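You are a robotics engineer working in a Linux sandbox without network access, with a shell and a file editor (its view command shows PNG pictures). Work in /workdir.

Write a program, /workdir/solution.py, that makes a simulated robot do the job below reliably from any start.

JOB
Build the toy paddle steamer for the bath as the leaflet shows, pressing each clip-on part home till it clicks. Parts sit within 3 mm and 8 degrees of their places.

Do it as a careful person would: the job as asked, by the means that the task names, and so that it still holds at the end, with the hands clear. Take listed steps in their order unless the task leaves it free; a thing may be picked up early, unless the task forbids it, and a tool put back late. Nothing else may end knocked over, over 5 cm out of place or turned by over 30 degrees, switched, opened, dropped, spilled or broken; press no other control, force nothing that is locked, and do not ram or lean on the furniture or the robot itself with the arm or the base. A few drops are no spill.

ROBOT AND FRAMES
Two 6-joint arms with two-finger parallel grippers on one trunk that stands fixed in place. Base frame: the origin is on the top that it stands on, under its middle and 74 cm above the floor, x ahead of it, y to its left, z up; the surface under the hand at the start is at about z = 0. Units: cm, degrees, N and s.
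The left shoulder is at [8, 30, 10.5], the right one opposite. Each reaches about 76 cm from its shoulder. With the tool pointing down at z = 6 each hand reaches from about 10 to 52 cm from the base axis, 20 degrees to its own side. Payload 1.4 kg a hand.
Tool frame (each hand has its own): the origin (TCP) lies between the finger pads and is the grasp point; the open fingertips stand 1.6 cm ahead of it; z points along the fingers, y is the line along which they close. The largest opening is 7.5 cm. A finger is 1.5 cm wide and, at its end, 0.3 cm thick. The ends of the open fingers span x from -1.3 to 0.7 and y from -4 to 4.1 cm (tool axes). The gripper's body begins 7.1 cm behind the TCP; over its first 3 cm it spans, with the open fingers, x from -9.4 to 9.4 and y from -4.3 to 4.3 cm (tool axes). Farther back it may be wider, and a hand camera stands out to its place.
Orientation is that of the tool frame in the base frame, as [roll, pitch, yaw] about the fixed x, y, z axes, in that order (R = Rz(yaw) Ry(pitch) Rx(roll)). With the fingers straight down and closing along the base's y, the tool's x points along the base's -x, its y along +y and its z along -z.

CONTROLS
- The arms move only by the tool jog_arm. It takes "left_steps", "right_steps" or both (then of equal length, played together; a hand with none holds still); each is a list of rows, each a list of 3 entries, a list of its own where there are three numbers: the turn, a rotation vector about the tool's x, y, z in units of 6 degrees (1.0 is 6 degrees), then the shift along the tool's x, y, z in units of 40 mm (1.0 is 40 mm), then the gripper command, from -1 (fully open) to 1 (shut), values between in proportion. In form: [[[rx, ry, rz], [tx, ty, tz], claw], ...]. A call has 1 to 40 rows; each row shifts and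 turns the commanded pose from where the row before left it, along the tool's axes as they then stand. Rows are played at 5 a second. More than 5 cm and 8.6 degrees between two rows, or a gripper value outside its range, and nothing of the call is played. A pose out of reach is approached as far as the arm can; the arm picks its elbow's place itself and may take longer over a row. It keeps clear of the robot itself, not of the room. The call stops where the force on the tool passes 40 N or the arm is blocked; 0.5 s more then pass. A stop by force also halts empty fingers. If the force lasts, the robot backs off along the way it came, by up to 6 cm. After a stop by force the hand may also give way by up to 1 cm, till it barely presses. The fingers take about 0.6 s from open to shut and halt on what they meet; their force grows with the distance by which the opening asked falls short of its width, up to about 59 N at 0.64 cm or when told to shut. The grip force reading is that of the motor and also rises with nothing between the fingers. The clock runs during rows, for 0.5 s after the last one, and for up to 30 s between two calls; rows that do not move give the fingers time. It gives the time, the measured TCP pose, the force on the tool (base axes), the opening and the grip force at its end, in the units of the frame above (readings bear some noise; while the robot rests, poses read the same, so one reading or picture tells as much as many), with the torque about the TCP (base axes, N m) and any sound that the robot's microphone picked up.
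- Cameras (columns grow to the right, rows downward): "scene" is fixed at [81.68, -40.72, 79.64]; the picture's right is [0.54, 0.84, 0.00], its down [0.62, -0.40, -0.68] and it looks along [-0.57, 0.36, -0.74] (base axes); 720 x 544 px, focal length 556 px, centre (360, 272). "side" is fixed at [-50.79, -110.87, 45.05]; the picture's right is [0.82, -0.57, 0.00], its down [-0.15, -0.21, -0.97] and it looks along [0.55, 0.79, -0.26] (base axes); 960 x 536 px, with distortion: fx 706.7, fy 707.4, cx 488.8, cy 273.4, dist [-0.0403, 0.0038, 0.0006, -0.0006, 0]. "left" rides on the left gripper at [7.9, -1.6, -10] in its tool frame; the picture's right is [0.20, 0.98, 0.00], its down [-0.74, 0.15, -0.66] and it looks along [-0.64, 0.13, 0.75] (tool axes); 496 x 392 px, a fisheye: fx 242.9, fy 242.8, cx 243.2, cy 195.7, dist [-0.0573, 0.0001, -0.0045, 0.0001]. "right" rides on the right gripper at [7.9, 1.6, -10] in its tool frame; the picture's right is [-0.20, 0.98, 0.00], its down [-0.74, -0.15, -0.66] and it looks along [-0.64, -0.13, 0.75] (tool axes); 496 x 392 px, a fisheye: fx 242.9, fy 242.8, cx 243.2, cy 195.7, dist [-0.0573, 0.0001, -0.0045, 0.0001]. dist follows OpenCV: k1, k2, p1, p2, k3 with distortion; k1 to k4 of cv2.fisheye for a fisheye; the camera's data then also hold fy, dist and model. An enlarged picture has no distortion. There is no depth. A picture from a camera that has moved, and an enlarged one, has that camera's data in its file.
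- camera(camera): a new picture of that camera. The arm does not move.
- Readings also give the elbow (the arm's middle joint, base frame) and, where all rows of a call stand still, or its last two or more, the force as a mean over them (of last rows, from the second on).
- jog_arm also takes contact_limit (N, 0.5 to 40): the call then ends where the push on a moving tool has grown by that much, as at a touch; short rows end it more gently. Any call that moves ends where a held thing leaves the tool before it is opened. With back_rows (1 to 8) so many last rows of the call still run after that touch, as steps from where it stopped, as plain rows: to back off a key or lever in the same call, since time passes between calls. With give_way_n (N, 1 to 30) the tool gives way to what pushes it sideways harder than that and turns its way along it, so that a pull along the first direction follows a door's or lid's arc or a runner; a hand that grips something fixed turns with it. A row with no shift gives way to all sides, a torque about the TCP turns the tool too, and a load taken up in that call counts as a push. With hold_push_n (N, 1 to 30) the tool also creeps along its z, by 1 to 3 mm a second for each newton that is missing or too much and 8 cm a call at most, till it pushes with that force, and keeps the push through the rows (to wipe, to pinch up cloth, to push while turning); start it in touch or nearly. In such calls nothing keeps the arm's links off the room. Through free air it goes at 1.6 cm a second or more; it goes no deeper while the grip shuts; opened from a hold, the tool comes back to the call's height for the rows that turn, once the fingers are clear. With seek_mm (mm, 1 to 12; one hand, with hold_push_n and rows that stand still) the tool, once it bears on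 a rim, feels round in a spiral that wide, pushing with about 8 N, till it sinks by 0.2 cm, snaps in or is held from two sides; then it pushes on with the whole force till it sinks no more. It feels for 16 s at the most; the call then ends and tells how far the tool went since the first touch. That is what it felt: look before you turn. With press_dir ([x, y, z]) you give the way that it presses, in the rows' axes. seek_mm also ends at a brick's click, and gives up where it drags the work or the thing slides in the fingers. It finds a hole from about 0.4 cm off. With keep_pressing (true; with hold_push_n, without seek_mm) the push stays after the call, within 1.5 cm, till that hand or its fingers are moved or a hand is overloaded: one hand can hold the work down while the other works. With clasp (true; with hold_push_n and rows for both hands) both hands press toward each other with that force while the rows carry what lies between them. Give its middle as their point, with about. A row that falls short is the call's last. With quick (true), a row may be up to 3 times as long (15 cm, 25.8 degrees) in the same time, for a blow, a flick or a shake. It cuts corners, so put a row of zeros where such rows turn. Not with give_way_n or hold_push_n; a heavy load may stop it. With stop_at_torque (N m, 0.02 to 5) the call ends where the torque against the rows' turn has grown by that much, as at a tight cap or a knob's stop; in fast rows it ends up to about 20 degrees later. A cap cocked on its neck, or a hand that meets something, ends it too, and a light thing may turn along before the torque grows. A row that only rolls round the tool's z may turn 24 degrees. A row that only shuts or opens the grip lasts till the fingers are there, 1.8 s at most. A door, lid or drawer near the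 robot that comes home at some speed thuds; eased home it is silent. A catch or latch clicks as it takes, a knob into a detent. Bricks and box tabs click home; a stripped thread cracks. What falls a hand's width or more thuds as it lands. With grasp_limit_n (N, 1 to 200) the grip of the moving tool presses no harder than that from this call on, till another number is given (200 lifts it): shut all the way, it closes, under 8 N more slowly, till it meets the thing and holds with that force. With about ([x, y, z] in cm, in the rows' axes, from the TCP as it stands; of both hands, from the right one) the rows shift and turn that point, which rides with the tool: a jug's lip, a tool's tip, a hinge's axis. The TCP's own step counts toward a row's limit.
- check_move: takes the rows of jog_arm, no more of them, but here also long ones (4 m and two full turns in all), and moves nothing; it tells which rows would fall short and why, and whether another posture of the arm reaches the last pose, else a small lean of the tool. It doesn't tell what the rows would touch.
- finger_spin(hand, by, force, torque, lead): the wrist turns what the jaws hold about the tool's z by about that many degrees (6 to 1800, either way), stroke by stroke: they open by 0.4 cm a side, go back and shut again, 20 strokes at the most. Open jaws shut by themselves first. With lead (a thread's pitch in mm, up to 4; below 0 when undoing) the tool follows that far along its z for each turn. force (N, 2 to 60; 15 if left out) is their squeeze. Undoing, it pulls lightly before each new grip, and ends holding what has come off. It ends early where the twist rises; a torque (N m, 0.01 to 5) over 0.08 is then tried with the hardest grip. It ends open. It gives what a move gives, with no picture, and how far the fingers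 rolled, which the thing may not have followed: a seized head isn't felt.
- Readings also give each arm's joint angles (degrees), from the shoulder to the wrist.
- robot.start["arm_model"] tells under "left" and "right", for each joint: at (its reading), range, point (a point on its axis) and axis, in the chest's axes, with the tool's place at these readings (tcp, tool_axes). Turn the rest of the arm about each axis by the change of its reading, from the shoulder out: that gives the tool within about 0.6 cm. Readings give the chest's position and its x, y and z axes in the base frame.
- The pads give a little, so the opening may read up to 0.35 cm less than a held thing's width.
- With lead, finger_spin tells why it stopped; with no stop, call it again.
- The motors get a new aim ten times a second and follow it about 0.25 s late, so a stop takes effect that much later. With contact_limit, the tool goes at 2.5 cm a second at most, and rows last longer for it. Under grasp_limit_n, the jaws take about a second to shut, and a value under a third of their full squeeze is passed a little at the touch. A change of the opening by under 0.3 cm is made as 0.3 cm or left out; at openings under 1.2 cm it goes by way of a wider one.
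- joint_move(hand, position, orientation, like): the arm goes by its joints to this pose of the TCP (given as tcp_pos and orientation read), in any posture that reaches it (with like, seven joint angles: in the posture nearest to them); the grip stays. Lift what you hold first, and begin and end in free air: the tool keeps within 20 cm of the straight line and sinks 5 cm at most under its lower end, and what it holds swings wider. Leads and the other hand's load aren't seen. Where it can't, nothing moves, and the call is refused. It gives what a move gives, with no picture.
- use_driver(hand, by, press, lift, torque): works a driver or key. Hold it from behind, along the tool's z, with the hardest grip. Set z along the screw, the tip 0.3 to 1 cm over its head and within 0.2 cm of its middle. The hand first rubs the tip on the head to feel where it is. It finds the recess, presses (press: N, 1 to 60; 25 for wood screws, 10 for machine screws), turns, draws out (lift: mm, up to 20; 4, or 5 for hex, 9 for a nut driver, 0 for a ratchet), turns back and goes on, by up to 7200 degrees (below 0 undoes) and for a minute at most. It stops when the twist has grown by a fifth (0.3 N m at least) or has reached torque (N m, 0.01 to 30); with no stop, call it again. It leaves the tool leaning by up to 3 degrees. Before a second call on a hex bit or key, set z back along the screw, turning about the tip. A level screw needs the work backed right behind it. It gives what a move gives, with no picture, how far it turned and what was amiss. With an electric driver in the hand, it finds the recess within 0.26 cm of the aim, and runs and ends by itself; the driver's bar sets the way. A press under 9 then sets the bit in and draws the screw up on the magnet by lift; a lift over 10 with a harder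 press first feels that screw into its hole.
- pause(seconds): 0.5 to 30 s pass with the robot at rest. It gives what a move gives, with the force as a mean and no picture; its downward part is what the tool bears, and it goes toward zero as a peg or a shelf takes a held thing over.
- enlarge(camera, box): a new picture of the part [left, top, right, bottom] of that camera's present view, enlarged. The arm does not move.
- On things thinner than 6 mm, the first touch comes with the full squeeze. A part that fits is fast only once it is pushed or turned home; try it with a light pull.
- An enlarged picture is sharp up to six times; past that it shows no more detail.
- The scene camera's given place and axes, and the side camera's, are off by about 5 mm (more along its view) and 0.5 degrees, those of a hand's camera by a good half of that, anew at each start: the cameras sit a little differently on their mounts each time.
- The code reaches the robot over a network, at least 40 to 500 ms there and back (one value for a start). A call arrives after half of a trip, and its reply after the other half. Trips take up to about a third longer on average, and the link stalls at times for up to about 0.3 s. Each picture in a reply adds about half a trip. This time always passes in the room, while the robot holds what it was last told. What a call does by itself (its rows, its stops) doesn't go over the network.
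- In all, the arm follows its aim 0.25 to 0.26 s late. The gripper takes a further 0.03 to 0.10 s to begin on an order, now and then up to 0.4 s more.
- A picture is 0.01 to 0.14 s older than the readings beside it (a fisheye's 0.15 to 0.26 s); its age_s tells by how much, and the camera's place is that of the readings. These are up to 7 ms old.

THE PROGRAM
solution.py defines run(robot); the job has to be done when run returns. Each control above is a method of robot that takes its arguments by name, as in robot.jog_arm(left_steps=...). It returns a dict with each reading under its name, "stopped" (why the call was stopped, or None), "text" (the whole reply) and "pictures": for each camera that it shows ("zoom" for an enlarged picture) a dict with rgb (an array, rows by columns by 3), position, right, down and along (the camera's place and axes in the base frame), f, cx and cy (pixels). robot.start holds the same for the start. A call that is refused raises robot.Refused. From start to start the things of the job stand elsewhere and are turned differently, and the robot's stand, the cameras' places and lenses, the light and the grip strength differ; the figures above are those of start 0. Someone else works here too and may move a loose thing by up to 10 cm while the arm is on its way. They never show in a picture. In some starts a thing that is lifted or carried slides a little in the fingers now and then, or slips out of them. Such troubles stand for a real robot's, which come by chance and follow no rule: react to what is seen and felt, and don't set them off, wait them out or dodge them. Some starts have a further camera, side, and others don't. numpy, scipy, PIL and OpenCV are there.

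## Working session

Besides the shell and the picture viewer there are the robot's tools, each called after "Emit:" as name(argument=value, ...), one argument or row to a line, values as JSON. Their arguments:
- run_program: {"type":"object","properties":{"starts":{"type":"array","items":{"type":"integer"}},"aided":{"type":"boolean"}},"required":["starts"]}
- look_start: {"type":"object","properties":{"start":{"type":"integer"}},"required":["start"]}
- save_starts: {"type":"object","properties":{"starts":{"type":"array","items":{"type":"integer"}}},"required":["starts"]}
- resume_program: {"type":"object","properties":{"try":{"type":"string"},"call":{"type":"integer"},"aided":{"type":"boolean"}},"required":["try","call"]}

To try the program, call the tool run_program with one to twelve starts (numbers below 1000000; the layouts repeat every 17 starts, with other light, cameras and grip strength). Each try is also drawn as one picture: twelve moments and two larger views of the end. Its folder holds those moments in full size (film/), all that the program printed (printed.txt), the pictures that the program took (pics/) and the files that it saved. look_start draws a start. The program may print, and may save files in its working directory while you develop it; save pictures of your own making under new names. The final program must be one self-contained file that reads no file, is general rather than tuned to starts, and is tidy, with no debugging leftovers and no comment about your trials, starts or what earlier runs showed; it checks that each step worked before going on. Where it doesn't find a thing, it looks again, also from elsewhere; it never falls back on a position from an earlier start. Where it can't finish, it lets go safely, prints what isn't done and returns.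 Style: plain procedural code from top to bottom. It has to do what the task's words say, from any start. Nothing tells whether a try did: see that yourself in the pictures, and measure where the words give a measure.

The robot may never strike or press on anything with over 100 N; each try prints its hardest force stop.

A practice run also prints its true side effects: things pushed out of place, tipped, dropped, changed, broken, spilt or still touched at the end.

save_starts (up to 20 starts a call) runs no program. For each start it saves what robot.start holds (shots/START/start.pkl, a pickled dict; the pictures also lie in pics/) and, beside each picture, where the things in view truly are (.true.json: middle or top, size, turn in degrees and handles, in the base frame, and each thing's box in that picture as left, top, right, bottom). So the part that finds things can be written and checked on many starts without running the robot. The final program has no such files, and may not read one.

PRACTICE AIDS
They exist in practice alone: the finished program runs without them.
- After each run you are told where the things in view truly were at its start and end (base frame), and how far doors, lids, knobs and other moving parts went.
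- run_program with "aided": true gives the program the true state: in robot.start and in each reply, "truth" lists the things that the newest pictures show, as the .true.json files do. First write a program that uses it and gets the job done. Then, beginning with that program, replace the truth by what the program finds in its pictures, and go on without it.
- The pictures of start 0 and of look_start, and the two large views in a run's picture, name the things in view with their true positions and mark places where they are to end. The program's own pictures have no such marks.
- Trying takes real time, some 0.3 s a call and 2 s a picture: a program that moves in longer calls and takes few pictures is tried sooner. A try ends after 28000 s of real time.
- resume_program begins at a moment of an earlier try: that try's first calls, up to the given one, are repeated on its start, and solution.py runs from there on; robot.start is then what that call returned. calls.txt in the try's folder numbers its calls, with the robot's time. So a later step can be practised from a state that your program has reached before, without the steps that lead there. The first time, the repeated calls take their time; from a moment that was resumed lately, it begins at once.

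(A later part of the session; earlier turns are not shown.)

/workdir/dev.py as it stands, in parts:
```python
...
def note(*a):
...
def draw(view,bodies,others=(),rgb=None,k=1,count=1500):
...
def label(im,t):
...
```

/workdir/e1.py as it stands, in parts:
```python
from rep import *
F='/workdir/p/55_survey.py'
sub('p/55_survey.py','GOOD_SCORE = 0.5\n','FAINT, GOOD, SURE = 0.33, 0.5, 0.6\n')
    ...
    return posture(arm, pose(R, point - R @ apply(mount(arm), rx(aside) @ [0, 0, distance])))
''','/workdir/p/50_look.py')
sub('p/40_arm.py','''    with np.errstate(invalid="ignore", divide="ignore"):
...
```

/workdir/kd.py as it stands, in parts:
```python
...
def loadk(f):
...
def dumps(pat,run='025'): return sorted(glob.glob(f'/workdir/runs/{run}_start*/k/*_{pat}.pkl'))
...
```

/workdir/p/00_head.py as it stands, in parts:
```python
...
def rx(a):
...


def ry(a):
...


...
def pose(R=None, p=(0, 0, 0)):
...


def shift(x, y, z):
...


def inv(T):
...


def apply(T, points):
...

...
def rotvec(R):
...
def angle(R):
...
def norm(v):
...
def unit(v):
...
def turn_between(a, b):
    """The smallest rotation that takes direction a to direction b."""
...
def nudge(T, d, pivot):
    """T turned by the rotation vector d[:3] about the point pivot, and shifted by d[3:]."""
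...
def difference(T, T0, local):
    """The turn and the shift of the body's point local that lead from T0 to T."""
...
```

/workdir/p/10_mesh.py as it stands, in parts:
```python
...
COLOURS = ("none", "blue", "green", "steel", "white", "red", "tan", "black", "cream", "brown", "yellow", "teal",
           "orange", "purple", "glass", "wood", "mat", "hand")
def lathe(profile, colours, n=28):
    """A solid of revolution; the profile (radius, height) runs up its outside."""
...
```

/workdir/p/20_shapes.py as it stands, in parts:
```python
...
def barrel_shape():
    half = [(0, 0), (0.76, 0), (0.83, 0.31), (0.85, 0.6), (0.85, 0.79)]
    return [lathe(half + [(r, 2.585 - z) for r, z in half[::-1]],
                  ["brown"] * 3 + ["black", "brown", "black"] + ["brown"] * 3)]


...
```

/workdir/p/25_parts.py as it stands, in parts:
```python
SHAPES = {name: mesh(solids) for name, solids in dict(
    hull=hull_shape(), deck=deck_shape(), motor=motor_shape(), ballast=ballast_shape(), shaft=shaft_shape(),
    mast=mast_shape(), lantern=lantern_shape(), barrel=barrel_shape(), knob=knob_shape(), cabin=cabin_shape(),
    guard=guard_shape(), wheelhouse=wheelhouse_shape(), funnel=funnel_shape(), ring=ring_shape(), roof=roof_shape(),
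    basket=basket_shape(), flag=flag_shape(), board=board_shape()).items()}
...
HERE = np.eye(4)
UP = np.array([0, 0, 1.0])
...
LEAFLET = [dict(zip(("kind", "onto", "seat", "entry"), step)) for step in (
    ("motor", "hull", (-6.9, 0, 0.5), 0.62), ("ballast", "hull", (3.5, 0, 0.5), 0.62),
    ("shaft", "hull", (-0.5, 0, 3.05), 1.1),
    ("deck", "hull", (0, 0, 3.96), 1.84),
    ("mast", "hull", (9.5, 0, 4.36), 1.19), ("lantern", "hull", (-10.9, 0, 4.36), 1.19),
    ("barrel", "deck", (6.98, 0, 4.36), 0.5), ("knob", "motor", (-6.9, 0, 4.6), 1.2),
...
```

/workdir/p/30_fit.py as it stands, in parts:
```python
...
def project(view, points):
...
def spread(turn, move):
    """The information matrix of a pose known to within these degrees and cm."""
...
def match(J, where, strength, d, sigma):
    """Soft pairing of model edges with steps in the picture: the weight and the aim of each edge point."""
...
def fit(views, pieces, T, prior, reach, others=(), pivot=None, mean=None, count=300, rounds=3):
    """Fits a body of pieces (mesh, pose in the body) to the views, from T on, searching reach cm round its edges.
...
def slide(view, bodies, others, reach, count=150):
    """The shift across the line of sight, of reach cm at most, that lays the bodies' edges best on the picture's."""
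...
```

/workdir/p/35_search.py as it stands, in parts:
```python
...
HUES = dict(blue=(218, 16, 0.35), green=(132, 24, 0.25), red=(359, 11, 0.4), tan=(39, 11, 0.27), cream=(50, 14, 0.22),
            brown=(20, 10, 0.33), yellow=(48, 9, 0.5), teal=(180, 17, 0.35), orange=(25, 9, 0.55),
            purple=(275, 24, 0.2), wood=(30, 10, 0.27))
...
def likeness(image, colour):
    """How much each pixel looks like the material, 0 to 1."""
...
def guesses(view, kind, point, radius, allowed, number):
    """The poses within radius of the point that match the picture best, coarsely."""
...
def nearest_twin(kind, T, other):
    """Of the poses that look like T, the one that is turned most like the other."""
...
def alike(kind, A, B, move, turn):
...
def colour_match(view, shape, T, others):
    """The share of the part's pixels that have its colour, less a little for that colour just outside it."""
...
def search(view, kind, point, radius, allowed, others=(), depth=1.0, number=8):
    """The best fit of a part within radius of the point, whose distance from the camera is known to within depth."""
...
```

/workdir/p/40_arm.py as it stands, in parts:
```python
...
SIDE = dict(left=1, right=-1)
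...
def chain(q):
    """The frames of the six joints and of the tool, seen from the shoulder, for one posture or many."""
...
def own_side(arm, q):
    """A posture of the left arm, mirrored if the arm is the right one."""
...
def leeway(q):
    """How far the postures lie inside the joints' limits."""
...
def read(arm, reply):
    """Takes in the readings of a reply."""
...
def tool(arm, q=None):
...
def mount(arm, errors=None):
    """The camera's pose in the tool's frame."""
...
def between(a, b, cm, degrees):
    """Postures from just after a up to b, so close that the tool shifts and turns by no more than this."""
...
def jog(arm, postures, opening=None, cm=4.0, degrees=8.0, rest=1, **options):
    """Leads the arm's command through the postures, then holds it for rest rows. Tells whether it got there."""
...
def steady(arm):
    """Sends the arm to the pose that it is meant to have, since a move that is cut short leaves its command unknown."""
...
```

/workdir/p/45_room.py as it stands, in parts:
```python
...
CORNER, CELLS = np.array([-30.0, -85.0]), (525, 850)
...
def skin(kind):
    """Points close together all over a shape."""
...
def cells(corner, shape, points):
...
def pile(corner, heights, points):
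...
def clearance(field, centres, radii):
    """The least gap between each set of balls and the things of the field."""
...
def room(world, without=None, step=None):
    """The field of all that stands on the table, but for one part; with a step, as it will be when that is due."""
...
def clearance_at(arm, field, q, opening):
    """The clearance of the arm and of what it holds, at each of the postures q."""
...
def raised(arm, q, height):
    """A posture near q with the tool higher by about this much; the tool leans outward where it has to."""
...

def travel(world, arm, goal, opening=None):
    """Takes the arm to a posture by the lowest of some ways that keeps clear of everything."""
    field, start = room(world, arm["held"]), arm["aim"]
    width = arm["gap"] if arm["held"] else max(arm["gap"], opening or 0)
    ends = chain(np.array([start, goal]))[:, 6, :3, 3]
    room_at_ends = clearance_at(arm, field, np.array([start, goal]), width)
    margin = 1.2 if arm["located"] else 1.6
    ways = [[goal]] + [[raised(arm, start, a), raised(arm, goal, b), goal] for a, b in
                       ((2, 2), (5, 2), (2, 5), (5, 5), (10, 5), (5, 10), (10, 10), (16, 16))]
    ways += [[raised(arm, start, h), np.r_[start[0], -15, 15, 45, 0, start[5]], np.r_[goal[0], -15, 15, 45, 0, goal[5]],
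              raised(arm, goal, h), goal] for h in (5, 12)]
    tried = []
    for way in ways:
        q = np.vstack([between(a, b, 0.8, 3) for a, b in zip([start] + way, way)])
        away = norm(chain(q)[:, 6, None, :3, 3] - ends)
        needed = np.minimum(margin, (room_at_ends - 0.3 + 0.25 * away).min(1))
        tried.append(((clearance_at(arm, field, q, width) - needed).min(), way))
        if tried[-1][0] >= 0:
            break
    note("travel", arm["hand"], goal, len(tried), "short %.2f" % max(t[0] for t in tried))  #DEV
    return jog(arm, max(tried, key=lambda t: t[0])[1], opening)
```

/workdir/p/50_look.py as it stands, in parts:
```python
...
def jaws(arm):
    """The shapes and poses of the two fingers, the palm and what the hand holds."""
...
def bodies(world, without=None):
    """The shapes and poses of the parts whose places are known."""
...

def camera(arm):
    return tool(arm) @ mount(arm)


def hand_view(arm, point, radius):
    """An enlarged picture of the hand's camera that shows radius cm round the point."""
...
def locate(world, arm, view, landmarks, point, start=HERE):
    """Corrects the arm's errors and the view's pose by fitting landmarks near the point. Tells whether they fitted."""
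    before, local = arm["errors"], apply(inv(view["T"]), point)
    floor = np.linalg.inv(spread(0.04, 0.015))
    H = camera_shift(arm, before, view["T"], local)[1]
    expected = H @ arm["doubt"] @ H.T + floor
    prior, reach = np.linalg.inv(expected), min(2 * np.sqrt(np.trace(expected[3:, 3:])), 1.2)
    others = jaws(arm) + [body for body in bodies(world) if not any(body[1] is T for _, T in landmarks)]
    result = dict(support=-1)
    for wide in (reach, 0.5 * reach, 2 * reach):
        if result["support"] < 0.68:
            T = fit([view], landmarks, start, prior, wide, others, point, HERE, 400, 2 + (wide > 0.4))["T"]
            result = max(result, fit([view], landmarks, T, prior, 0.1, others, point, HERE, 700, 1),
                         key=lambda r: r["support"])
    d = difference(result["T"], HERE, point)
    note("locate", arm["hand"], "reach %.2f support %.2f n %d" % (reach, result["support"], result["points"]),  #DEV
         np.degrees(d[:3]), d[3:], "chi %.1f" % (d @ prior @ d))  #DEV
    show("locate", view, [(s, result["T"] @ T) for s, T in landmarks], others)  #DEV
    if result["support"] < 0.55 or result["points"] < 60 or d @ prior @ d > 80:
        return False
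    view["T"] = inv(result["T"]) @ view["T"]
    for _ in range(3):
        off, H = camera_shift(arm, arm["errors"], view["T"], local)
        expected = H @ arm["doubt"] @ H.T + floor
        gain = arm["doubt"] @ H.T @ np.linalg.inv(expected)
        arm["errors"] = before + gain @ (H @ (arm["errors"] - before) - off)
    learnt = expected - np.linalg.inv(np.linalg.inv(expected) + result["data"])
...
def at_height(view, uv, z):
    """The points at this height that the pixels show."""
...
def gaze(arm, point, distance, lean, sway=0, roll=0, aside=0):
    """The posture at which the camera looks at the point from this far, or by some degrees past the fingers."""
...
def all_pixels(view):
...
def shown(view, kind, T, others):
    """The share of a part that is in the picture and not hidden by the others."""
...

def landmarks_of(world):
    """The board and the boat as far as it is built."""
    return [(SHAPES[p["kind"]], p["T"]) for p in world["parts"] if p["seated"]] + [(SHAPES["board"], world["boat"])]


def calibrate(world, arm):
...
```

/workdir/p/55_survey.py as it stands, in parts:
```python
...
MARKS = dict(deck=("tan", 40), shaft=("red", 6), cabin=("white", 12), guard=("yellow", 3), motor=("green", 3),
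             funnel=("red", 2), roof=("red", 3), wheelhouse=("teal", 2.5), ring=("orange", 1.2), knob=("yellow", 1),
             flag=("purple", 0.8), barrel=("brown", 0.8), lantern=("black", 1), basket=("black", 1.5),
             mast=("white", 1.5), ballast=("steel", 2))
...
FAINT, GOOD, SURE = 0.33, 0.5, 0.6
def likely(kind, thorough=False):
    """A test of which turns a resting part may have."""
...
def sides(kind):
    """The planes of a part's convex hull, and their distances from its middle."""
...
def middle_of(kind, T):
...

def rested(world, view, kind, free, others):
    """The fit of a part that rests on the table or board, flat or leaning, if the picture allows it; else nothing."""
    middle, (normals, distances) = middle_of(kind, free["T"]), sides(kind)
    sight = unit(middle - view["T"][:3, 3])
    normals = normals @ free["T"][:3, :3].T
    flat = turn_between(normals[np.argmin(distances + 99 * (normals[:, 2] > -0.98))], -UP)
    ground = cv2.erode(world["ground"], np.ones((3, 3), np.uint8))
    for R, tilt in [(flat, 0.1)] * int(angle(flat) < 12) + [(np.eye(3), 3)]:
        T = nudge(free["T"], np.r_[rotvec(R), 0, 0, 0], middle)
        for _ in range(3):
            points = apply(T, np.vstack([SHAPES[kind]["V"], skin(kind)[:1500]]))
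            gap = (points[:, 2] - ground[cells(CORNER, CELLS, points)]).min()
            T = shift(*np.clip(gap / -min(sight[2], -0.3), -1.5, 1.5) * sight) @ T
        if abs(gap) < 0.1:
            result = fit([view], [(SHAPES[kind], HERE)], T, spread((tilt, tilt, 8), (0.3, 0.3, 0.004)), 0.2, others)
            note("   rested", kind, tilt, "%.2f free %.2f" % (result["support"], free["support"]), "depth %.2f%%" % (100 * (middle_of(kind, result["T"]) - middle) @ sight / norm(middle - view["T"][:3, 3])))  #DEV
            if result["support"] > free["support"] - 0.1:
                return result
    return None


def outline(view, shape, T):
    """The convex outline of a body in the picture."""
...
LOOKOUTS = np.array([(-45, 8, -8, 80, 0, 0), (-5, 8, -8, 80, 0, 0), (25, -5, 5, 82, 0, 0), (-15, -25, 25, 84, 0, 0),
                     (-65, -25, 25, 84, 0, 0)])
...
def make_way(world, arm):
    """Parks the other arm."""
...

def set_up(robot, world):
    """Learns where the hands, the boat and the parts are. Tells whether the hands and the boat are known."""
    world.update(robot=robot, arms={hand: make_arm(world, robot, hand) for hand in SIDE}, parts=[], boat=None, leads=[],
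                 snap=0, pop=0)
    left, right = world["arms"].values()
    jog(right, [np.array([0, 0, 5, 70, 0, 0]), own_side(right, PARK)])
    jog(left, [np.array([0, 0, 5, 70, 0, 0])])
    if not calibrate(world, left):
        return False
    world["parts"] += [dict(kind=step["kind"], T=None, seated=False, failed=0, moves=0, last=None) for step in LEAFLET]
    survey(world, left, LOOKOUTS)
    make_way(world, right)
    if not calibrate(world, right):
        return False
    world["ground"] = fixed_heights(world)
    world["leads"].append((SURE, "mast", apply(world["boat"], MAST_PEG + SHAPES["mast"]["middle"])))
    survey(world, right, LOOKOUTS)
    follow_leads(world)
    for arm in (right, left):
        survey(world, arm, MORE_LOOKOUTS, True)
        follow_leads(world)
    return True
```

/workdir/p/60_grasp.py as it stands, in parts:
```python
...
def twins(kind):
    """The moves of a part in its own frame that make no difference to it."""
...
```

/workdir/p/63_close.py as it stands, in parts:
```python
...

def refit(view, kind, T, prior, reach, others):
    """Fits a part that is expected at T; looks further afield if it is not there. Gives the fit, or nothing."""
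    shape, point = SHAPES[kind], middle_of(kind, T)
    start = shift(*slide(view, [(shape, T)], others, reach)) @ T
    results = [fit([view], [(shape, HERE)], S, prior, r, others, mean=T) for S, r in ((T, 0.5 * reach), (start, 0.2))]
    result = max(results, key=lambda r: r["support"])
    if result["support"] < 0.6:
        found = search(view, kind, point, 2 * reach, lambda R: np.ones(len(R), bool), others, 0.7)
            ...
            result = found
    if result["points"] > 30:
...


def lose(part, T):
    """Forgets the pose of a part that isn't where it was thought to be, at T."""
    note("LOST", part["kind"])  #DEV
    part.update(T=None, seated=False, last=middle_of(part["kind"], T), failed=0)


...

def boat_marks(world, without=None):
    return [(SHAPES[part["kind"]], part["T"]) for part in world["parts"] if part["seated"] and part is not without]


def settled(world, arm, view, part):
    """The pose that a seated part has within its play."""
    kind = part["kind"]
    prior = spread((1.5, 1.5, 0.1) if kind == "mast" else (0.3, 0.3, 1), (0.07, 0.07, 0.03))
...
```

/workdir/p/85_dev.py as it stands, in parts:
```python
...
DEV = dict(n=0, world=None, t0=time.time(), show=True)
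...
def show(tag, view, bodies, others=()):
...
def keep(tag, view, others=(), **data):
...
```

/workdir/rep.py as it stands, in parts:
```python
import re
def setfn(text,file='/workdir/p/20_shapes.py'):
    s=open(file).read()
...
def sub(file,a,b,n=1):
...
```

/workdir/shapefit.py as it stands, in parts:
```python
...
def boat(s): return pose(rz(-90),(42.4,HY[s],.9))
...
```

```bash
cd /workdir && python - <<'E'
from rep import *
# --- shapes
sub('p/20_shapes.py','''half = [(0, 0), (0.76, 0), (0.83, 0.31), (0.85, 0.6), (0.85, 0.79)]
    return [lathe(half + [(r, 2.585 - z)''','''half = [(0, 0), (0.765, 0), (0.835, 0.31), (0.855, 0.6), (0.855, 0.795)]
    return [lathe(half + [(r, 2.6 - z)''')
# --- travel
setfn('''
def travel(world, arm, goal, opening=None):
    """Takes the arm to a posture by the lowest of some ways that keeps clear of everything. Tells whether it got there."""
    for margin in (1.2 if arm["located"] else 1.6, 9) * int(leeway(goal) > -1):
        if arm["adrift"]:
            steady(arm)
        if jog(arm, clear_way(room(world, arm["held"]), arm, goal, opening, margin), opening):
            return True
        note("TRAVEL CUT SHORT", arm["q"], goal)  #DEV
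        jog(arm, [raised(arm, arm["aim"], 3)])
    return False


def clear_way(field, arm, goal, opening, margin):
    """The first of some ever higher ways to a posture that keeps this margin from everything, else the roomiest."""
    start, width = arm["aim"], arm["gap"] if arm["held"] else max(arm["gap"], opening or 0)
    ends = chain(np.array([start, goal]))[:, 6, :3, 3]
    room_at_ends = clearance_at(arm, field, np.array([start, goal]), width)
    ways = [[goal]] + [[raised(arm, start, a), raised(arm, goal, b), goal] for a, b in
                       ((2, 2), (5, 2), (2, 5), (5, 5), (10, 5), (5, 10), (10, 10), (16, 16))]
    ways += [[raised(arm, start, h), np.r_[start[0], bent, 0, start[5]], np.r_[goal[0], bent, 0, goal[5]],
              raised(arm, goal, h), goal] for bent in ((-15, 15, 45), (0, -10, 45)) for h in (5, 12)]
    tried = []
    for way in ways[7 * (margin > 2):]:
        q = np.vstack([between(a, b, 0.8, 3) for a, b in zip([start] + way, way)])
        away = norm(chain(q)[:, 6, None, :3, 3] - ends)
        needed = np.minimum(min(margin, 1.6), (room_at_ends - 0.3 + 0.25 * away).min(1))
        tried.append(((clearance_at(arm, field, q, width) - needed).min(), way))
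        if tried[-1][0] >= -0.01:
            break
    note("travel", arm["hand"], goal, len(tried), "short %.2f" % max(t[0] for t in tried))  #DEV
    return max(tried, key=lambda t: t[0])[1]
''','p/45_room.py')
s=open('p/45_room.py').read();a=s.index('def travel(');b=s.index('def clear_way(');open('p/45_room.py','w').write(s[:a]+s[b:].rstrip('\n')+'\n\n\n'+s[a:b])
sub('p/45_room.py','''    for margin in (1.2 if arm["located"] else 1.6, 9) * int(leeway(goal) > -1):
        if arm["adrift"]:
            steady(arm)
        if jog(arm, clear_way(room(world, arm["held"]), arm, goal, opening, margin), opening):''','''    for high in (False, True) if leeway(goal) > -1 else ():
        if arm["adrift"]:
            steady(arm)
        if jog(arm, clear_way(room(world, arm["held"]), arm, goal, opening, high), opening):''')
sub('p/45_room.py','''def clear_way(field, arm, goal, opening, margin):
    """The first of some ever higher ways to a posture that keeps this margin from everything, else the roomiest."""''','''def clear_way(field, arm, goal, opening, high):
    """The first of some ever higher ways to a posture that keeps clear of everything, else the roomiest."""''')
sub('p/45_room.py','ways[7 * (margin > 2):]','ways[8:] if high else ways')
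sub('p/45_room.py','np.minimum(min(margin, 1.6), (room','np.minimum(1.2 if arm["located"] else 1.5, (room')
sub('p/45_room.py','''"""Takes the arm to a posture by the lowest of some ways that keeps clear of everything. Tells whether it got there."""''','''"""Takes the arm to a posture, by a high way if a low one is barred. Tells whether it got there."""''')
# --- landmarks
setfn('''
def landmarks_of(world):
    """The board and the boat."""
    return boat_marks(world) + [(SHAPES["board"], world["boat"])]
''','p/50_look.py')
sub('p/50_look.py','def landmarks_of(world):','''def boat_marks(world, without=None):
    """The boat as far as it is built, but for the paddle shaft, which may have turned."""
    return [(SHAPES[part["kind"]], part["T"]) for part in world["parts"]
            if part["seated"] and part is not without and part["kind"] != "shaft"]


def landmarks_of(world):''')
sub('p/50_look.py','def camera(arm):','''def hiding(world, arm, landmarks):
    """All that may hide the landmarks."""
    return jaws(arm) + [body for body in bodies(world) if not any(body[1] is T for _, T in landmarks)]


def camera(arm):''')
sub('p/50_look.py','''    others = jaws(arm) + [body for body in bodies(world) if not any(body[1] is T for _, T in landmarks)]
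    result = dict(support=-1)
''','''    others, result = hiding(world, arm, landmarks), dict(support=-1)
    keep("locate", view, others, marks=[([k for k in SHAPES if SHAPES[k] is s][0], T) for s, T in landmarks], point=point, prior=prior, reach=reach) if DEV.get("keep_locate") else 0  #DEV
''')
sub('p/50_look.py','result["support"] < 0.55 or','result["support"] < 0.48 or')
sub('p/63_close.py','''def boat_marks(world, without=None):
    return [(SHAPES[part["kind"]], part["T"]) for part in world["parts"] if part["seated"] and part is not without]


''','')
# --- resting
setfn('''
def rested(world, view, kind, free, others):
    """The fit of a part that rests on what is under it, flat or leaning, if the picture allows it; else nothing."""
    middle, (normals, distances) = middle_of(kind, free["T"]), sides(kind)
    sight = unit(middle - view["T"][:3, 3])
    normals = normals @ free["T"][:3, :3].T
    flat = turn_between(normals[np.argmin(distances + 99 * (normals[:, 2] > -0.98))], -UP)
    grounds = floors(world, middle, SHAPES[kind]["radius"] + 2)
    for R, tilt in [(flat, 0.1)] * int(angle(flat) < 12) + [(np.eye(3), 3)]:
        T = nudge(free["T"], np.r_[rotvec(R), 0, 0, 0], middle)
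        points = apply(T, np.vstack([SHAPES[kind]["V"], skin(kind)[:1500]]))
        depth = min((sinking(ground, points, sight) for ground in grounds), key=abs)
        if abs(depth) < 5:
            result = fit([view], [(SHAPES[kind], HERE)], shift(*depth * sight) @ T,
                         spread((tilt, tilt, 8), (0.3, 0.3, 0.004)), 0.2, others)
            note("   rested", kind, tilt, "%.2f free %.2f" % (result["support"], free["support"]), "depth %.2f%%" % (100 * (middle_of(kind, result["T"]) - middle) @ sight / norm(middle - view["T"][:3, 3])))  #DEV
            if result["support"] > free["support"] - 0.1:
                return result
    return None
''','p/55_survey.py')
sub('p/55_survey.py','def rested(','''def floors(world, point, reach):
    """Height maps of what a part may rest on: without the board's pegs and rails, and with them and the boat."""
    built = world["ground"].copy()
    for part in world["parts"]:
        if part["seated"] and norm((middle_of(part["kind"], part["T"]) - point)[:2]) < SHAPES[part["kind"]]["radius"] + reach:
            pile(CORNER, built, apply(part["T"], skin(part["kind"])))
    return (cv2.morphologyEx(world["ground"], cv2.MORPH_OPEN, np.ones((9, 9), np.uint8)),
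            cv2.erode(built, np.ones((3, 3), np.uint8)))


def sinking(ground, points, sight):
    """How far the points have to go along the line of sight to rest on the ground."""
    depth = 0.0
    for _ in range(4):
        moved = points + depth * sight
        gap = (moved[:, 2] - ground[cells(CORNER, CELLS, moved)]).min()
        depth += np.clip(gap / -min(sight[2], -0.3), -1.5, 1.5)
    return depth if abs(gap) < 0.1 else np.inf


def rested(''')
# --- view from above
setfn('''
def view_from_above(world, point, size, choice=0, facing=None):
    """Takes a hand to where its camera has a clear view of a thing of this size at the point. Gives that arm.

    Each higher choice is a view from another side. With facing, the camera is to lie in that direction.
    """
    field, options = room(world), []
    turns = [(lean, sway, roll) for lean in range(5, 56, 10) for sway in (-25, 0, 25) for roll in range(-100, 101, 50)]
    for arm in world["arms"].values():
        q = np.array([gaze(arm, point, far + size, *turn, 20) for turn in turns for far in (20, 25, 30)])
        q = q[(leeway(q) > 3) & (tool(arm, q)[:, 2, 3] > 10)]
        for each in q[clearance_at(arm, field, q, 0) > 1.5] if len(q) else ():
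            to_eye = (tool(arm, each) @ mount(arm))[:3, 3] - point
            line = point + np.linspace(size + 0.5, 14, 15)[:, None] * unit(to_eye)
            slant = 3 * abs(unit(to_eye)[2] - 0.8) if facing is None else 8 * norm(unit(to_eye) - facing)
            options.append([0.1 * norm(to_eye) + slant + 2 * max(1.5 - clearance(field, line, 0), 0), unit(to_eye), arm, each])
        lookout = LOOKOUTS[2 * (point[1] * SIDE[arm["hand"]] > 30)]
        options.append([20 + norm(point - arm["shoulder"][:3, 3]), UP, arm, own_side(arm, lookout)])
    for _ in range(choice):
        taken = min(options, key=lambda option: option[0])[1]
        for option in options:
            option[0] += 3 * np.exp(-(norm(option[1] - taken) / 0.5) ** 2)
    _, _, arm, q = min(options, key=lambda option: option[0])
    make_way(world, arm)
    travel(world, arm, q, 0)
    locate(world, arm, hand_view(arm, point, 40), landmarks_of(world), point)
    return arm
''','p/55_survey.py')
sub('p/55_survey.py','def set_up(','''def sightings(world, arm, kind, point):
    """Places round the point, on the boat as well, that show the colour or the shape of a lost part."""
    view, colour, radius = hand_view(arm, point, 16), MARKS[kind][0], SHAPES[kind]["radius"]
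    like, found = likeness(view["image"], colour), []
    for shape, T in jaws(arm) + [body for body in bodies(world) if COLOURS.index(colour) in body[0]["C"]]:
        corners = outline(view, shape, T)
        if corners is not None:
            cv2.fillConvexPoly(like, corners, 0)
    like[world["ground"][cells(CORNER, CELLS, at_height(view, all_pixels(view), 1))] > 3] = 0
    size = min(radius, 2.5) * view["f"] / norm(point - view["T"][:3, 3])
    heat = cv2.GaussianBlur(like, (0, 0), 0.45 * size) - cv2.GaussianBlur(like, (0, 0), 1.4 * size)
    if colour in ("white", "steel"):
        found = [project(view, middle_of(kind, T)) for T in guesses(view, kind, point, 11, likely(kind, True), 3)]
    while heat.max() > 0.04 and len(found) < 3 + 2 * (colour not in HUES):
        found.append(np.unravel_index(heat.argmax(), heat.shape)[::-1])
        cv2.circle(heat, [int(v) for v in found[-1]], int(1.5 * size), 0, -1)
    ground, places = floors(world, point, 20)[1], []
    for uv in found:
        line = at_height(view, uv, np.arange(14, -0.1, -0.25)[:, None])
        over = line[:, 2] - ground[cells(CORNER, CELLS, line)]
        places += [line[np.argmax(over < height)] for height in (1.1, radius)[:1 + (kind == "mast")]]
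    return places


def set_up(''')
sub('p/55_survey.py','seated=False, failed=0, moves=0, last=None) for step in LEAFLET]','seated=False, fast=False, failed=0, moves=0, last=None)\n                       for step in LEAFLET]')
# --- close looks
setfn('''
def refit(view, kind, T, prior, reach, others, turn=180):
    """Fits a part that is expected at T; if need be, also further afield and turned by up to turn. Gives the fit, or nothing."""
    shape, point = SHAPES[kind], middle_of(kind, T)
    start = shift(*slide(view, [(shape, T)], others, reach)) @ T
    results = [fit([view], [(shape, HERE)], S, prior, r, others, mean=T) for S, r in ((T, 0.5 * reach), (start, 0.2))]
    result = max(results, key=lambda r: r["support"])
    if result["support"] < 0.6:
        looks = (T @ twins(kind))[:, :3, :3].reshape(-1, 9)
        found = search(view, kind, point, 1 + 1.5 * reach,
                       lambda R: (R.reshape(-1, 9) @ looks.T).max(1) > 0.99 + 2 * np.cos(np.radians(turn)), others, 0.7)
        if found["score"] > GOOD and found["support"] > result["support"] + 0.05 and alike(kind, found["T"], T, 9, turn + 1):
            result = found
    if result["points"] > 30:
        result = fit([view], [(shape, HERE)], result["T"], prior * 0.5, 0.06, others, count=500, rounds=2)
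        result["T"] = nearest_twin(kind, result["T"], T)
    if kind == "funnel":
        result = black_end_found(view, result, prior, others)
    note("refit", kind, "support %.2f n %d" % (result["support"], result["points"]),  #DEV
         np.degrees(difference(result["T"], T, shape["middle"])[:3]), difference(result["T"], T, shape["middle"])[3:])  #DEV
    show("refit_" + kind, view, [(shape, result["T"])], others)  #DEV
    return result if result["support"] > 0.45 and result["points"] > 30 else None


def look_at(world, arm, part, reach):
    """Renews the pose of a loose part from where the hand is, or forgets it. Tells whether it was seen."""
    kind, others = part["kind"], jaws(arm) + bodies(world, part)
    view = hand_view(arm, middle_of(kind, part["T"]), SHAPES[kind]["radius"] + 2 * reach + 0.5)
    keep("at_" + kind, view, others, kind=kind, expected=part["T"], tool=tool(arm), reach=reach, boat=world["boat"])  #DEV
    free = refit(view, kind, part["T"], spread(5, (reach, reach, 0.3)), reach, others)
    if free:
        resting = rested(world, view, kind, free, others) or free
        deeper = middle_of(kind, free["T"]) - middle_of(kind, resting["T"])
        trust = 1 if resting["support"] > free["support"] + 0.02 else 0.7 * np.exp(-(norm(deeper) / 0.7) ** 4)
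        part["T"] = shift(*deeper * (1 - trust)) @ resting["T"]
    elif shown(view, kind, part["T"], others) > 0.4:
        lose(part, part["T"])
    return bool(free)


def look_in_hand(world, arm):
    """Renews the pose of the held part in the hand. Tells whether it was seen there.

    Unless the part has slid, its distance from the camera is a blend of what is seen and of how it was taken.
    """
    part, T = arm["held"], tool(arm)
    kind, axes = part["kind"], np.kron(np.eye(2), T[:3, :3])
    expected = T @ part["grip"]
    view, others = hand_view(arm, middle_of(kind, expected), SHAPES[kind]["radius"] + 1.5), jaws(arm)[:3] + bodies(world)
    keep("hand_" + kind, view, others, kind=kind, expected=expected, tool=T, gap=arm["gap"], bite=part["bite"], hand=arm["hand"])  #DEV
    prior = axes @ spread((0.2, 3, 0.2), (0.1, 0.04, 0.1)) @ axes.T
    result = arm["gap"] > 0.2 and refit(view, kind, expected, prior, 0.4, others, 35 if kind == "ballast" else 100)
    if result:
        off, sight = apply(T, part["taken"]) - middle_of(kind, result["T"]), unit(middle_of(kind, expected) - view["T"][:3, 3])
        trust = np.exp(-(norm(np.cross(off, sight)) / 0.25) ** 4 - (off @ sight / 0.5) ** 4)
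        back = sight * (off @ sight) * trust * (0.65 if kind in ("ballast", "motor") else 0.4)
        part["grip"] = inv(T) @ shift(*back) @ result["T"]
    return bool(result)


def look_at_boat(world, arm, base, point, radius, loaded=False):
    """Gives the move by which a seated part, the base, is seen off its nominal pose.

    The hand takes its bearings from the picture, unless it is loaded and bends; then the bend is part of the move.
    """
    view, move = hand_view(arm, point, radius), HERE
    marks = landmarks_of(world) if radius > 12 else boat_marks(world)
    if loaded or not locate(world, arm, view, marks, point):
        for reach in (0.5, 0.1):
            result = fit([view], marks, move, spread(1, 0.4), reach, hiding(world, arm, marks), point, HERE, 600, 2)
            move = result["T"] if result["support"] > 0.3 else move
        note("   boat support %.2f" % result["support"], np.degrees(difference(move, HERE, point)[:3]), difference(move, HERE, point)[3:])  #DEV
        show("loaded", view, [(s, move @ T) for s, T in marks], hiding(world, arm, marks))  #DEV
        view["T"] = inv(move) @ view["T"]
    return move @ settled(world, arm, view, base) @ inv(base["T"])


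def right_side_up(world, part):
    """The ballast is nearly a cube: a look square onto its upper face tells which way its short side lies."""
    shape, top = SHAPES["ballast"], part["T"][:3, np.abs(part["T"][2, :3]).argmax()]
    arm = view_from_above(world, middle_of("ballast", part["T"]), 2, facing=top * np.sign(top[2]))
    if look_at(world, arm, part, 0.8):
        view, others = hand_view(arm, middle_of("ballast", part["T"]), 3), jaws(arm) + bodies(world, part)
        turned = [part["T"] @ pose(R, shape["middle"] - R @ shape["middle"]) for R in (rx(0), rx(90), ry(90))]
        results = [fit([view], [(shape, HERE)], T, spread((0.7, 0.7, 5), 0.5), 0.3, others, count=500, rounds=4) for T in turned]
        note("   ballast sides", [(round(float(r["support"]), 2), round(float(r["T"][2, 2]), 2)) for r in results], unit(view["T"][:3, 3] - part["T"][:3, 3]))  #DEV
        part["T"] = turned[np.argmax([result["support"] for result in results])]
        look_at(world, arm, part, 0.3)
''','p/63_close.py')
sub('p/63_close.py','def refit(','''def black_end_found(view, result, prior, others):
    """A funnel's outline is nearly the same either way round: this is the fit whose colours match."""
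    shape = SHAPES["funnel"]
    T = result["T"] @ pose(rx(180), 2 * shape["middle"])
    if colour_match(view, shape, T, others)[0] < colour_match(view, shape, result["T"], others)[0] + 0.1:
        return result
    note("FUNNEL FLIPPED")  #DEV
    return fit([view], [(shape, HERE)], T, prior, 0.15, others, count=500)


def refit(''')
sub('p/63_close.py','part.update(T=None, seated=False, last=','part.update(T=None, seated=False, fast=False, last=')
E
cat > t28.py <<'E'
from kd import *
import dev
DEV['verbose']=False
for f in dumps('*_funnel'):
    d=loadk(f);v=d['view'];E=d['expected'];sh=SHAPES['funnel'];o=d['others']
    r=fit([v],[(sh,HERE)],shift(*slide(v,[(sh,E)],o,.6))@E,spread(5,.4),.25,o)
    T=r['T']@pose(rx(180),2*sh['middle']);a,b=colour_match(v,sh,r['T'],o)[0],colour_match(v,sh,T,o)[0]
    if a<b+.25: print(f[-34:],'%.2f  %.2f flipped %.2f'%(r['support'],a,b))
E
python t28.py
```

```text
s/025_start1/k/194_hand_funnel.pkl 0.83  0.20 flipped 0.01
uns/025_start1/k/195_on_funnel.pkl 0.13  0.01 flipped 0.00
uns/025_start1/k/199_at_funnel.pkl 0.13  0.14 flipped 0.46
uns/025_start1/k/203_at_funnel.pkl 0.76  0.76 flipped 0.57
uns/025_start1/k/204_at_funnel.pkl 0.17  0.13 flipped 0.44
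uns/025_start1/k/207_at_funnel.pkl 0.12  0.11 flipped 0.01
uns/025_start1/k/209_at_funnel.pkl 0.73  0.74 flipped 0.52
uns/025_start1/k/210_at_funnel.pkl 0.72  0.73 flipped 0.51
uns/025_start1/k/213_at_funnel.pkl 0.05  0.05 flipped 0.50
uns/025_start1/k/215_at_funnel.pkl 0.74  0.75 flipped 0.55
uns/025_start1/k/216_at_funnel.pkl 0.68  0.73 flipped 0.55
uns/025_start1/k/217_at_funnel.pkl 0.71  0.69 flipped 0.52
s/025_start1/k/218_hand_funnel.pkl 0.77  0.46 flipped 0.30
uns/025_start1/k/220_at_funnel.pkl 0.79  0.64 flipped 0.42
uns/025_start1/k/225_at_funnel.pkl 0.49  0.46 flipped 0.54
uns/025_start1/k/229_at_funnel.pkl 0.00  0.00 flipped 0.00
uns/025_start1/k/230_at_funnel.pkl 0.00  0.00 flipped 0.00
uns/025_start1/k/231_at_funnel.pkl 0.00  0.00 flipped 0.00
uns/025_start1/k/232_at_funnel.pkl 0.00  0.00 flipped 0.00
uns/025_start1/k/233_at_funnel.pkl 0.00  0.00 flipped 0.00
uns/025_start1/k/234_at_funnel.pkl 0.00  0.00 flipped 0.00
s/025_start1/k/240_hand_funnel.pkl 0.81  0.04 flipped 0.00
s/025_start1/k/241_hand_funnel.pkl 0.82  0.04 flipped 0.00
ns/025_start10/k/002_at_funnel.pkl 0.85  0.68 flipped 0.51
/025_start10/k/146_hand_funnel.pkl 0.84  0.17 flipped 0.06
ns/025_start10/k/147_on_funnel.pkl 0.83  0.09 flipped 0.01
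/025_start10/k/153_hand_funnel.pkl 0.86  0.11 flipped 0.03
ns/025_start10/k/154_on_funnel.pkl 0.85  0.08 flipped 0.03
uns/025_start4/k/210_at_funnel.pkl 0.89  0.92 flipped 0.68
s/025_start4/k/229_hand_funnel.pkl 0.84  0.10 flipped 0.02
uns/025_start4/k/237_at_funnel.pkl 0.29  0.09 flipped 0.05
s/025_start4/k/241_hand_funnel.pkl 0.82  0.11 flipped 0.01
s/025_start4/k/242_hand_funnel.pkl 0.80  0.09 flipped 0.01
uns/025_start4/k/243_on_funnel.pkl 0.15  0.00 flipped 0.00
uns/025_start4/k/255_at_funnel.pkl 0.58  0.13 flipped 0.02
uns/025_start4/k/256_at_funnel.pkl 0.00  0.00 flipped 0.00
uns/025_start4/k/257_at_funnel.pkl 0.00  0.00 flipped 0.00
uns/025_start4/k/258_at_funnel.pkl 0.00  0.00 flipped 0.00
uns/025_start4/k/260_at_funnel.pkl 0.00  0.00 flipped 0.00
uns/025_start4/k/261_at_funnel.pkl 0.00  0.00 flipped 0.00
uns/025_start4/k/264_at_funnel.pkl 0.00  0.00 flipped 0.00
uns/025_start4/k/265_at_funnel.pkl 0.00  0.00 flipped 0.00
uns/025_start4/k/267_at_funnel.pkl 0.00  0.00 flipped 0.00
uns/025_start4/k/268_at_funnel.pkl 0.00  0.00 flipped 0.00
uns/025_start4/k/280_at_funnel.pkl 0.67  0.00 flipped 0.81
s/025_start4/k/281_hand_funnel.pkl 0.63  0.00 flipped 0.00
uns/025_start4/k/287_on_funnel.pkl 0.23  0.00 flipped 0.00
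uns/025_start4/k/289_at_funnel.pkl 0.88  0.60 flipped 0.44
uns/025_start4/k/290_at_funnel.pkl 0.88  0.64 flipped 0.43
uns/025_start4/k/294_on_funnel.pkl 0.39  0.00 flipped 0.00
uns/025_start4/k/308_on_funnel.pkl 0.24  0.03 flipped 0.00
uns/025_start7/k/204_on_funnel.pkl 0.16  0.00 flipped 0.00
uns/025_start7/k/210_on_funnel.pkl 0.36  0.02 flipped 0.02
s/025_start7/k/216_hand_funnel.pkl 0.85  0.04 flipped 0.00
s/025_start7/k/217_hand_funnel.pkl 0.83  0.06 flipped 0.01
uns/025_start7/k/218_on_funnel.pkl 0.18  0.00 flipped 0.00
s/025_start7/k/235_hand_funnel.pkl 0.83  0.18 flipped 0.00
uns/025_start7/k/236_on_funnel.pkl 0.20  0.00 flipped 0.00
uns/025_start7/k/239_at_funnel.pkl 0.66  0.70 flipped 0.45
s/025_start9/k/200_hand_funnel.pkl 0.84  0.06 flipped 0.00
uns/025_start9/k/201_on_funnel.pkl 0.17  0.01 flipped 0.00
s/025_start9/k/213_hand_funnel.pkl 0.84  0.07 flipped 0.00
uns/025_start9/k/214_on_funnel.pkl 0.28  0.03 flipped 0.01
uns/025_start9/k/221_at_funnel.pkl 0.24  0.05 flipped 0.11
uns/025_start9/k/222_at_funnel.pkl 0.00  0.00 flipped 0.00
uns/025_start9/k/223_at_funnel.pkl 0.00  0.00 flipped 0.00
uns/025_start9/k/228_on_funnel.pkl 0.22  0.00 flipped 0.00
```

```bash
cd /workdir && cat > kv.py <<'E'
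# kv.py start:num ... -> v/s.jpg of dumps with expected pose
from kd import *
run=os.environ.get('RUN','025');ims=[];S=int(os.environ.get('S',400));C=1600//S
for a in sys.argv[1:]:
    s,n=a.split(':');f=glob.glob(f'runs/{run}_start{s}/k/{int(n):03d}_*')[0];d=loadk(f)
    ims.append(label(cv2.resize(draw(d['view'],[(SHAPES[d['kind']],d['expected'])],d['others'],d['rgb'],count=200),(S,S)),a+' '+os.path.basename(f)[4:-4]))
while len(ims)%C and len(ims)>C: ims.append(ims[0]*0)
cv2.imwrite('v/s.jpg',np.vstack([np.hstack(ims[i:i+C]) for i in range(0,len(ims),C)])[:,:,::-1])
E
S=320 python kv.py 10:146 10:147 10:153 10:154 4:280 4:281 9:200 1:240 7:216 1:218
```

```text
(no output)
```

View /workdir/v/s.jpg

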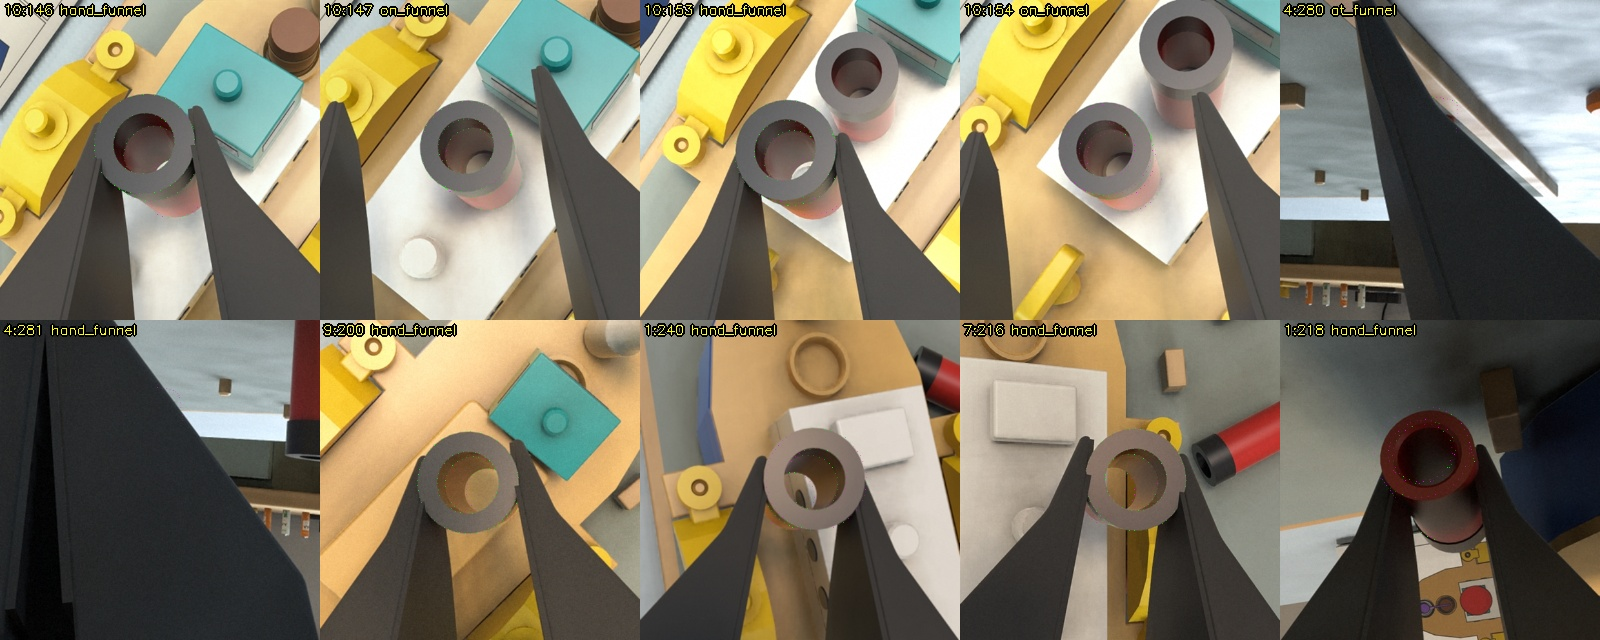

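```bash
cd /workdir && awk '/STEP 12 /{f=1} /STEP 14/{f=0} f' runs/025_start10/log.txt | grep "touch\|press\|MISS\|heard: \|IS ON\|RESULT\|align\|down\|out of reach\|stopped" | sed -E 's/ c[0-9]+ / /; s/\[ +/[/g; s/  +/ /g' | cut -c1-150
```

```text
1501.8 #957 down 0.45 [0.05 -0.09 0.51] [-0.3 1.2 1.7]
1503.0 #958 down 0.00 [0.03 -0.13 0.11] [-0.3 0.7 2.1]
1518.8 #968 align [0.52 0.18 -1.09] [-0.24 -0.15 0.6 ] [-1. 1. 1.2] [0.01 -0.15 0.76 -1.32 -0.07 -1.5 ]
1522.1 #970 align [-0.07 -0.32 -0.12] [-0.02 -0.02 -0.13] [-1.2 0.4 1. ] [-0.03 -0.15 0.55 -1.08 0.03 -1.61]
1524.3 #971 down 0.93 [0.01 -0.08 0.97] [-1.7 -0.4 0.4]
1525.6 #972 down 0.63 [-0.02 -0.04 0.77] [0.2 -0.1 2.1]
1526.8 #973 down 0.33 [-0.03 -0.05 0.47] [-0.8 -0.7 1.5]
1528.0 #974 down 0.03 [0.01 -0.09 0.22] [-1.6 2.7 4.7]
1528.0 #975 touch [0.15 0.02 0.02] [0.01 -0.07 0.32] entry 1.02 aim [0. 0. 0.] [-1.6 2.7 4.7]
1531.2 #976 press 6 [0. 0.07 -0.25] [0.1 2. 7.7]
1533.2 #977 press 10 [0. 0.17 -0.4 ] [-1.6 -2.2 11.9]
1533.2 #978 ODD jog_arm 978 ['heard: snap', 'stops so far: 3, the hardest at 66 N'] ['heard', 'stops so far'] None
1535.0 #978 press 14 [-0.09 0.23 -0.59] [-0.6 0.5 16.2]
1535.0 #979 pressed [-0.49 0.27 0.1 ] [-0.04 -0.03 0.18]
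1543.5 #984 IS ON? funnel 0.83 free 0.83 colour 0.09 [0.05 -0.38 0. ] [-0.01 0.02 0.21]
1543.5 #984 RESULT funnel True clicks 0
1543.5 #984 press plan funnel right 0.75 tool z [0.2 0.07 -0.98] [19.06 21.46 -16.73 70.67 -0.96 3.12]
1553.5 #988 align [-0.15 -0.17 0.48]
1557.0 #990 align [-0.03 0.01 0.71]
1559.2 #991 down 0.41 [0.18 0.05 0.65] [-5. -1. -2.1]
1560.4 #992 down 0.11 [0.06 0.04 0.45] [-0.1 0.8 1.8]
1561.6 #993 down -0.19 [-0.09 -0.01 0.18] [2.9 1.4 8. ]
1562.8 #994 press 8 [-0.08 -0.02 -0.07] [-4.3 -1.7 3.9]
1564.1 #995 press 14 [-0.1 -0. -0.16] [-3. -0.1 10.3]
1565.3 #996 press 20 [-0.11 -0.04 -0.26] [0.9 1. 19.8]
1566.5 #997 press 26 [-0.24 -0.05 -0.46] [0.6 0.1 22.8]
1567.7 #998 press 31 [-0.28 -0.05 -0.61] [0.6 -0.2 26.1]
1568.9 #999 press 35 [-0.28 0.01 -0.88] [-1.5 -0.8 24.5]
1568.9 #1000 pressed [0.09 -0.05 -1.12]
1573.3 #1004 IS ON? funnel 0.86 free 0.86 colour 0.80 [0.05 -0.63 0. ] [-0.03 0. 0.12]
1573.3 #1004 PRESS RESULT funnel False
1590.9 #1013 down 0.37 [-0.05 -0.06 0.34] [0.1 1.1 2.1]
1592.1 #1014 down 0.00 [-0.04 0.02 0.16] [-0.1 0.2 4.2]
1607.2 #1023 align [0.3 0.31 -1.4 ] [-0.23 -0.04 0.58] [-1.2 0.5 1.1] [0.01 -0.26 1.03 -1.27 -0.27 -1.48]
1610.6 #1025 align [0.24 -0.25 0.21] [-0. -0.03 0.03] [-0.4 0.7 1.6] [0.01 -0.16 0.96 -1.23 -0.2 -1.49]
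1612.6 #1026 down 1.10 [0. 0.05 1.04] [-1.5 -3.3 -0.4]
1613.8 #1027 down 0.80 [0.01 0.02 0.83] [-0.3 0.8 1.4]
1615.1 #1028 down 0.50 [0.02 -0.01 0.54] [0.1 0. 1.6]
1616.3 #1029 down 0.20 [-0.01 -0.07 0.21] [-1.1 0.9 2.3]
1617.6 #1030 down -0.10 [0.06 -0.07 0.16] [-1. 1.5 5.2]
1617.6 #1031 touch [-0.39 1.1 0.12] [0.04 -0.07 0.33] entry 1.02 aim [0. 0. 0.] [-1. 1.5 5.2]
1620.7 #1032 press 6 [0.01 0.05 -0.27] [-2. -2.2 6.1]
1622.5 #1033 press 10 [-0.05 0.16 -0.4 ] [1.4 2.6 13. ]
1624.3 #1034 press 14 [-0.08 0.22 -0.54] [-1.7 -1.8 16. ]
1624.3 #1035 pressed [-0.43 -0.37 0.3 ] [0.05 -0.03 0.27]
1632.5 #1040 IS ON? funnel 0.85 free 0.85 colour 0.08 [0.01 -0.38 -0. ] [0.01 0.03 0.37]
1632.5 #1040 RESULT funnel True clicks 0
1632.5 #1040 press plan funnel right 0.83 tool z [0.19 0.08 -0.98] [23.54 23.9 -20.15 71.48 -1.22 3.4 ]
1642.2 #1044 align [-0.22 -0.25 0.48]
1645.8 #1046 align [0.02 0. 0.66]
1647.9 #1047 down 0.36 [0.02 -0. 0.42] [5.6 2.8 2.3]
1649.3 #1048 down 0.06 [-0.02 -0.01 0.27] [4.1 2.8 6.7]
1650.6 #1049 press 8 [0. -0.02 -0.07] [-3.9 -0.7 4.1]
1651.8 #1050 press 14 [-0.35 -0.18 -0.28] [-3.9 -2.5 9.7]
1653.1 #1051 press 20 [-0.6 -0.27 -0.36] [-3.5 -0.7 17.3]
1654.3 #1052 press 26 [-0.73 -0.3 -0.52] [-1.9 -0.5 23.2]
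1655.5 #1053 press 31 [-0.77 -0.32 -0.81] [-2.4 -1. 25.5]
1656.7 #1054 press 35 [-0.8 -0.29 -1.01] [0.3 1. 28.1]
1656.7 #1055 pressed [-0.8 -0.42 -0.94]
1661.0 #1059 IS ON? funnel 0.82 free 0.84 colour 0.78 [0.17 -0.6 -0. ] [0.02 0.01 0.11]
1661.0 #1059 PRESS RESULT funnel False
```

```bash
cd /workdir && cat pics.py | head -20; ls runs/025_start10/pics | grep -n "^99[0-9]\|^1000\|^104[4-9]\|^105[0-9]" | head -20; sed -n '1044,1058p' runs/025_start10/calls.txt | cut -c1-150
```

```text
# pics.py RUN n1 n2 ... [-c cols] [-s size]: sheet of debug pictures -> v/s.jpg
import sys,glob,cv2,numpy as np
a=sys.argv[1:];cols=4;size=400
if '-c' in a: i=a.index('-c');cols=int(a[i+1]);del a[i:i+2]
if '-s' in a: i=a.index('-s');size=int(a[i+1]);del a[i:i+2]
ims=[];run=None
for x in a:
    if '_' in x: run=glob.glob('/workdir/runs/*'+x)[-1];continue
    for n in (range(int(x.split('-')[0]),int(x.split('-')[1])+1) if '-' in x else [int(x)]):
        for f in glob.glob(run+'/d/%03d_*.jpg'%n):
            im=cv2.resize(cv2.imread(f),(size,size),interpolation=cv2.INTER_AREA);t=f.split('/')[-1][:-4]
            cv2.putText(im,t,(3,14),0,.45,(0,0,0),3);cv2.putText(im,t,(3,14),0,.45,(0,255,255),1);ims.append(im)
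while len(ims)%cols and len(ims)>cols: ims.append(0*ims[0])
cv2.imwrite('/workdir/v/s.jpg',np.vstack([np.hstack(ims[i:i+cols]) for i in range(0,len(ims),cols)]),[1,88])
157:1045_zoom.json
158:1045_zoom.png
159:1046_zoom.json
160:1046_zoom.png
161:1048_zoom.json
162:1048_zoom.png
165:1051_zoom.json
166:1051_zoom.png
167:1053_zoom.json
168:1053_zoom.png
1075:991_zoom.json
1076:991_zoom.png
1077:993_zoom.json
1078:993_zoom.png
1079:995_zoom.json
1080:995_zoom.png
1044 1642.8 s enlarge
1045 1645.8 s jog_arm
1046 1646.4 s enlarge
1047 1647.9 s jog_arm
1048 1649.3 s jog_arm
1049 1650.6 s jog_arm
1050 1651.8 s jog_arm
1051 1653.1 s jog_arm
1052 1654.3 s jog_arm
1053 1655.5 s jog_arm
1054 1656.7 s jog_arm
1055 1657.3 s enlarge
1056 1659.8 s jog_arm
1057 1661.0 s jog_arm
1058 1661.6 s enlarge
```

```bash
cd /workdir && ls runs/025_start10/pics | wc -l; python - <<'E'
import cv2,numpy as np,glob,json
calls=[l.split() for l in open('runs/025_start10/calls.txt') if l[0].isdigit()]
fs=sorted(glob.glob('runs/025_start10/pics/*_zoom.png'),key=lambda f:int(f.split('/')[-1].split('_')[0]))
en=[int(c[0]) for c in calls if c[-1]=='enlarge'];print(len(fs),len(en))
ims=[cv2.imread(fs[en.index(n)]) for n in (991 if 991 in en else [e for e in en if e<=991][-1],1000,1035,1046,1055,1058)]
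cv2.imwrite('v/s.jpg',np.vstack([np.hstack(ims[:3]),np.hstack(ims[3:])]))
E
```

```text
1080
536 536
```

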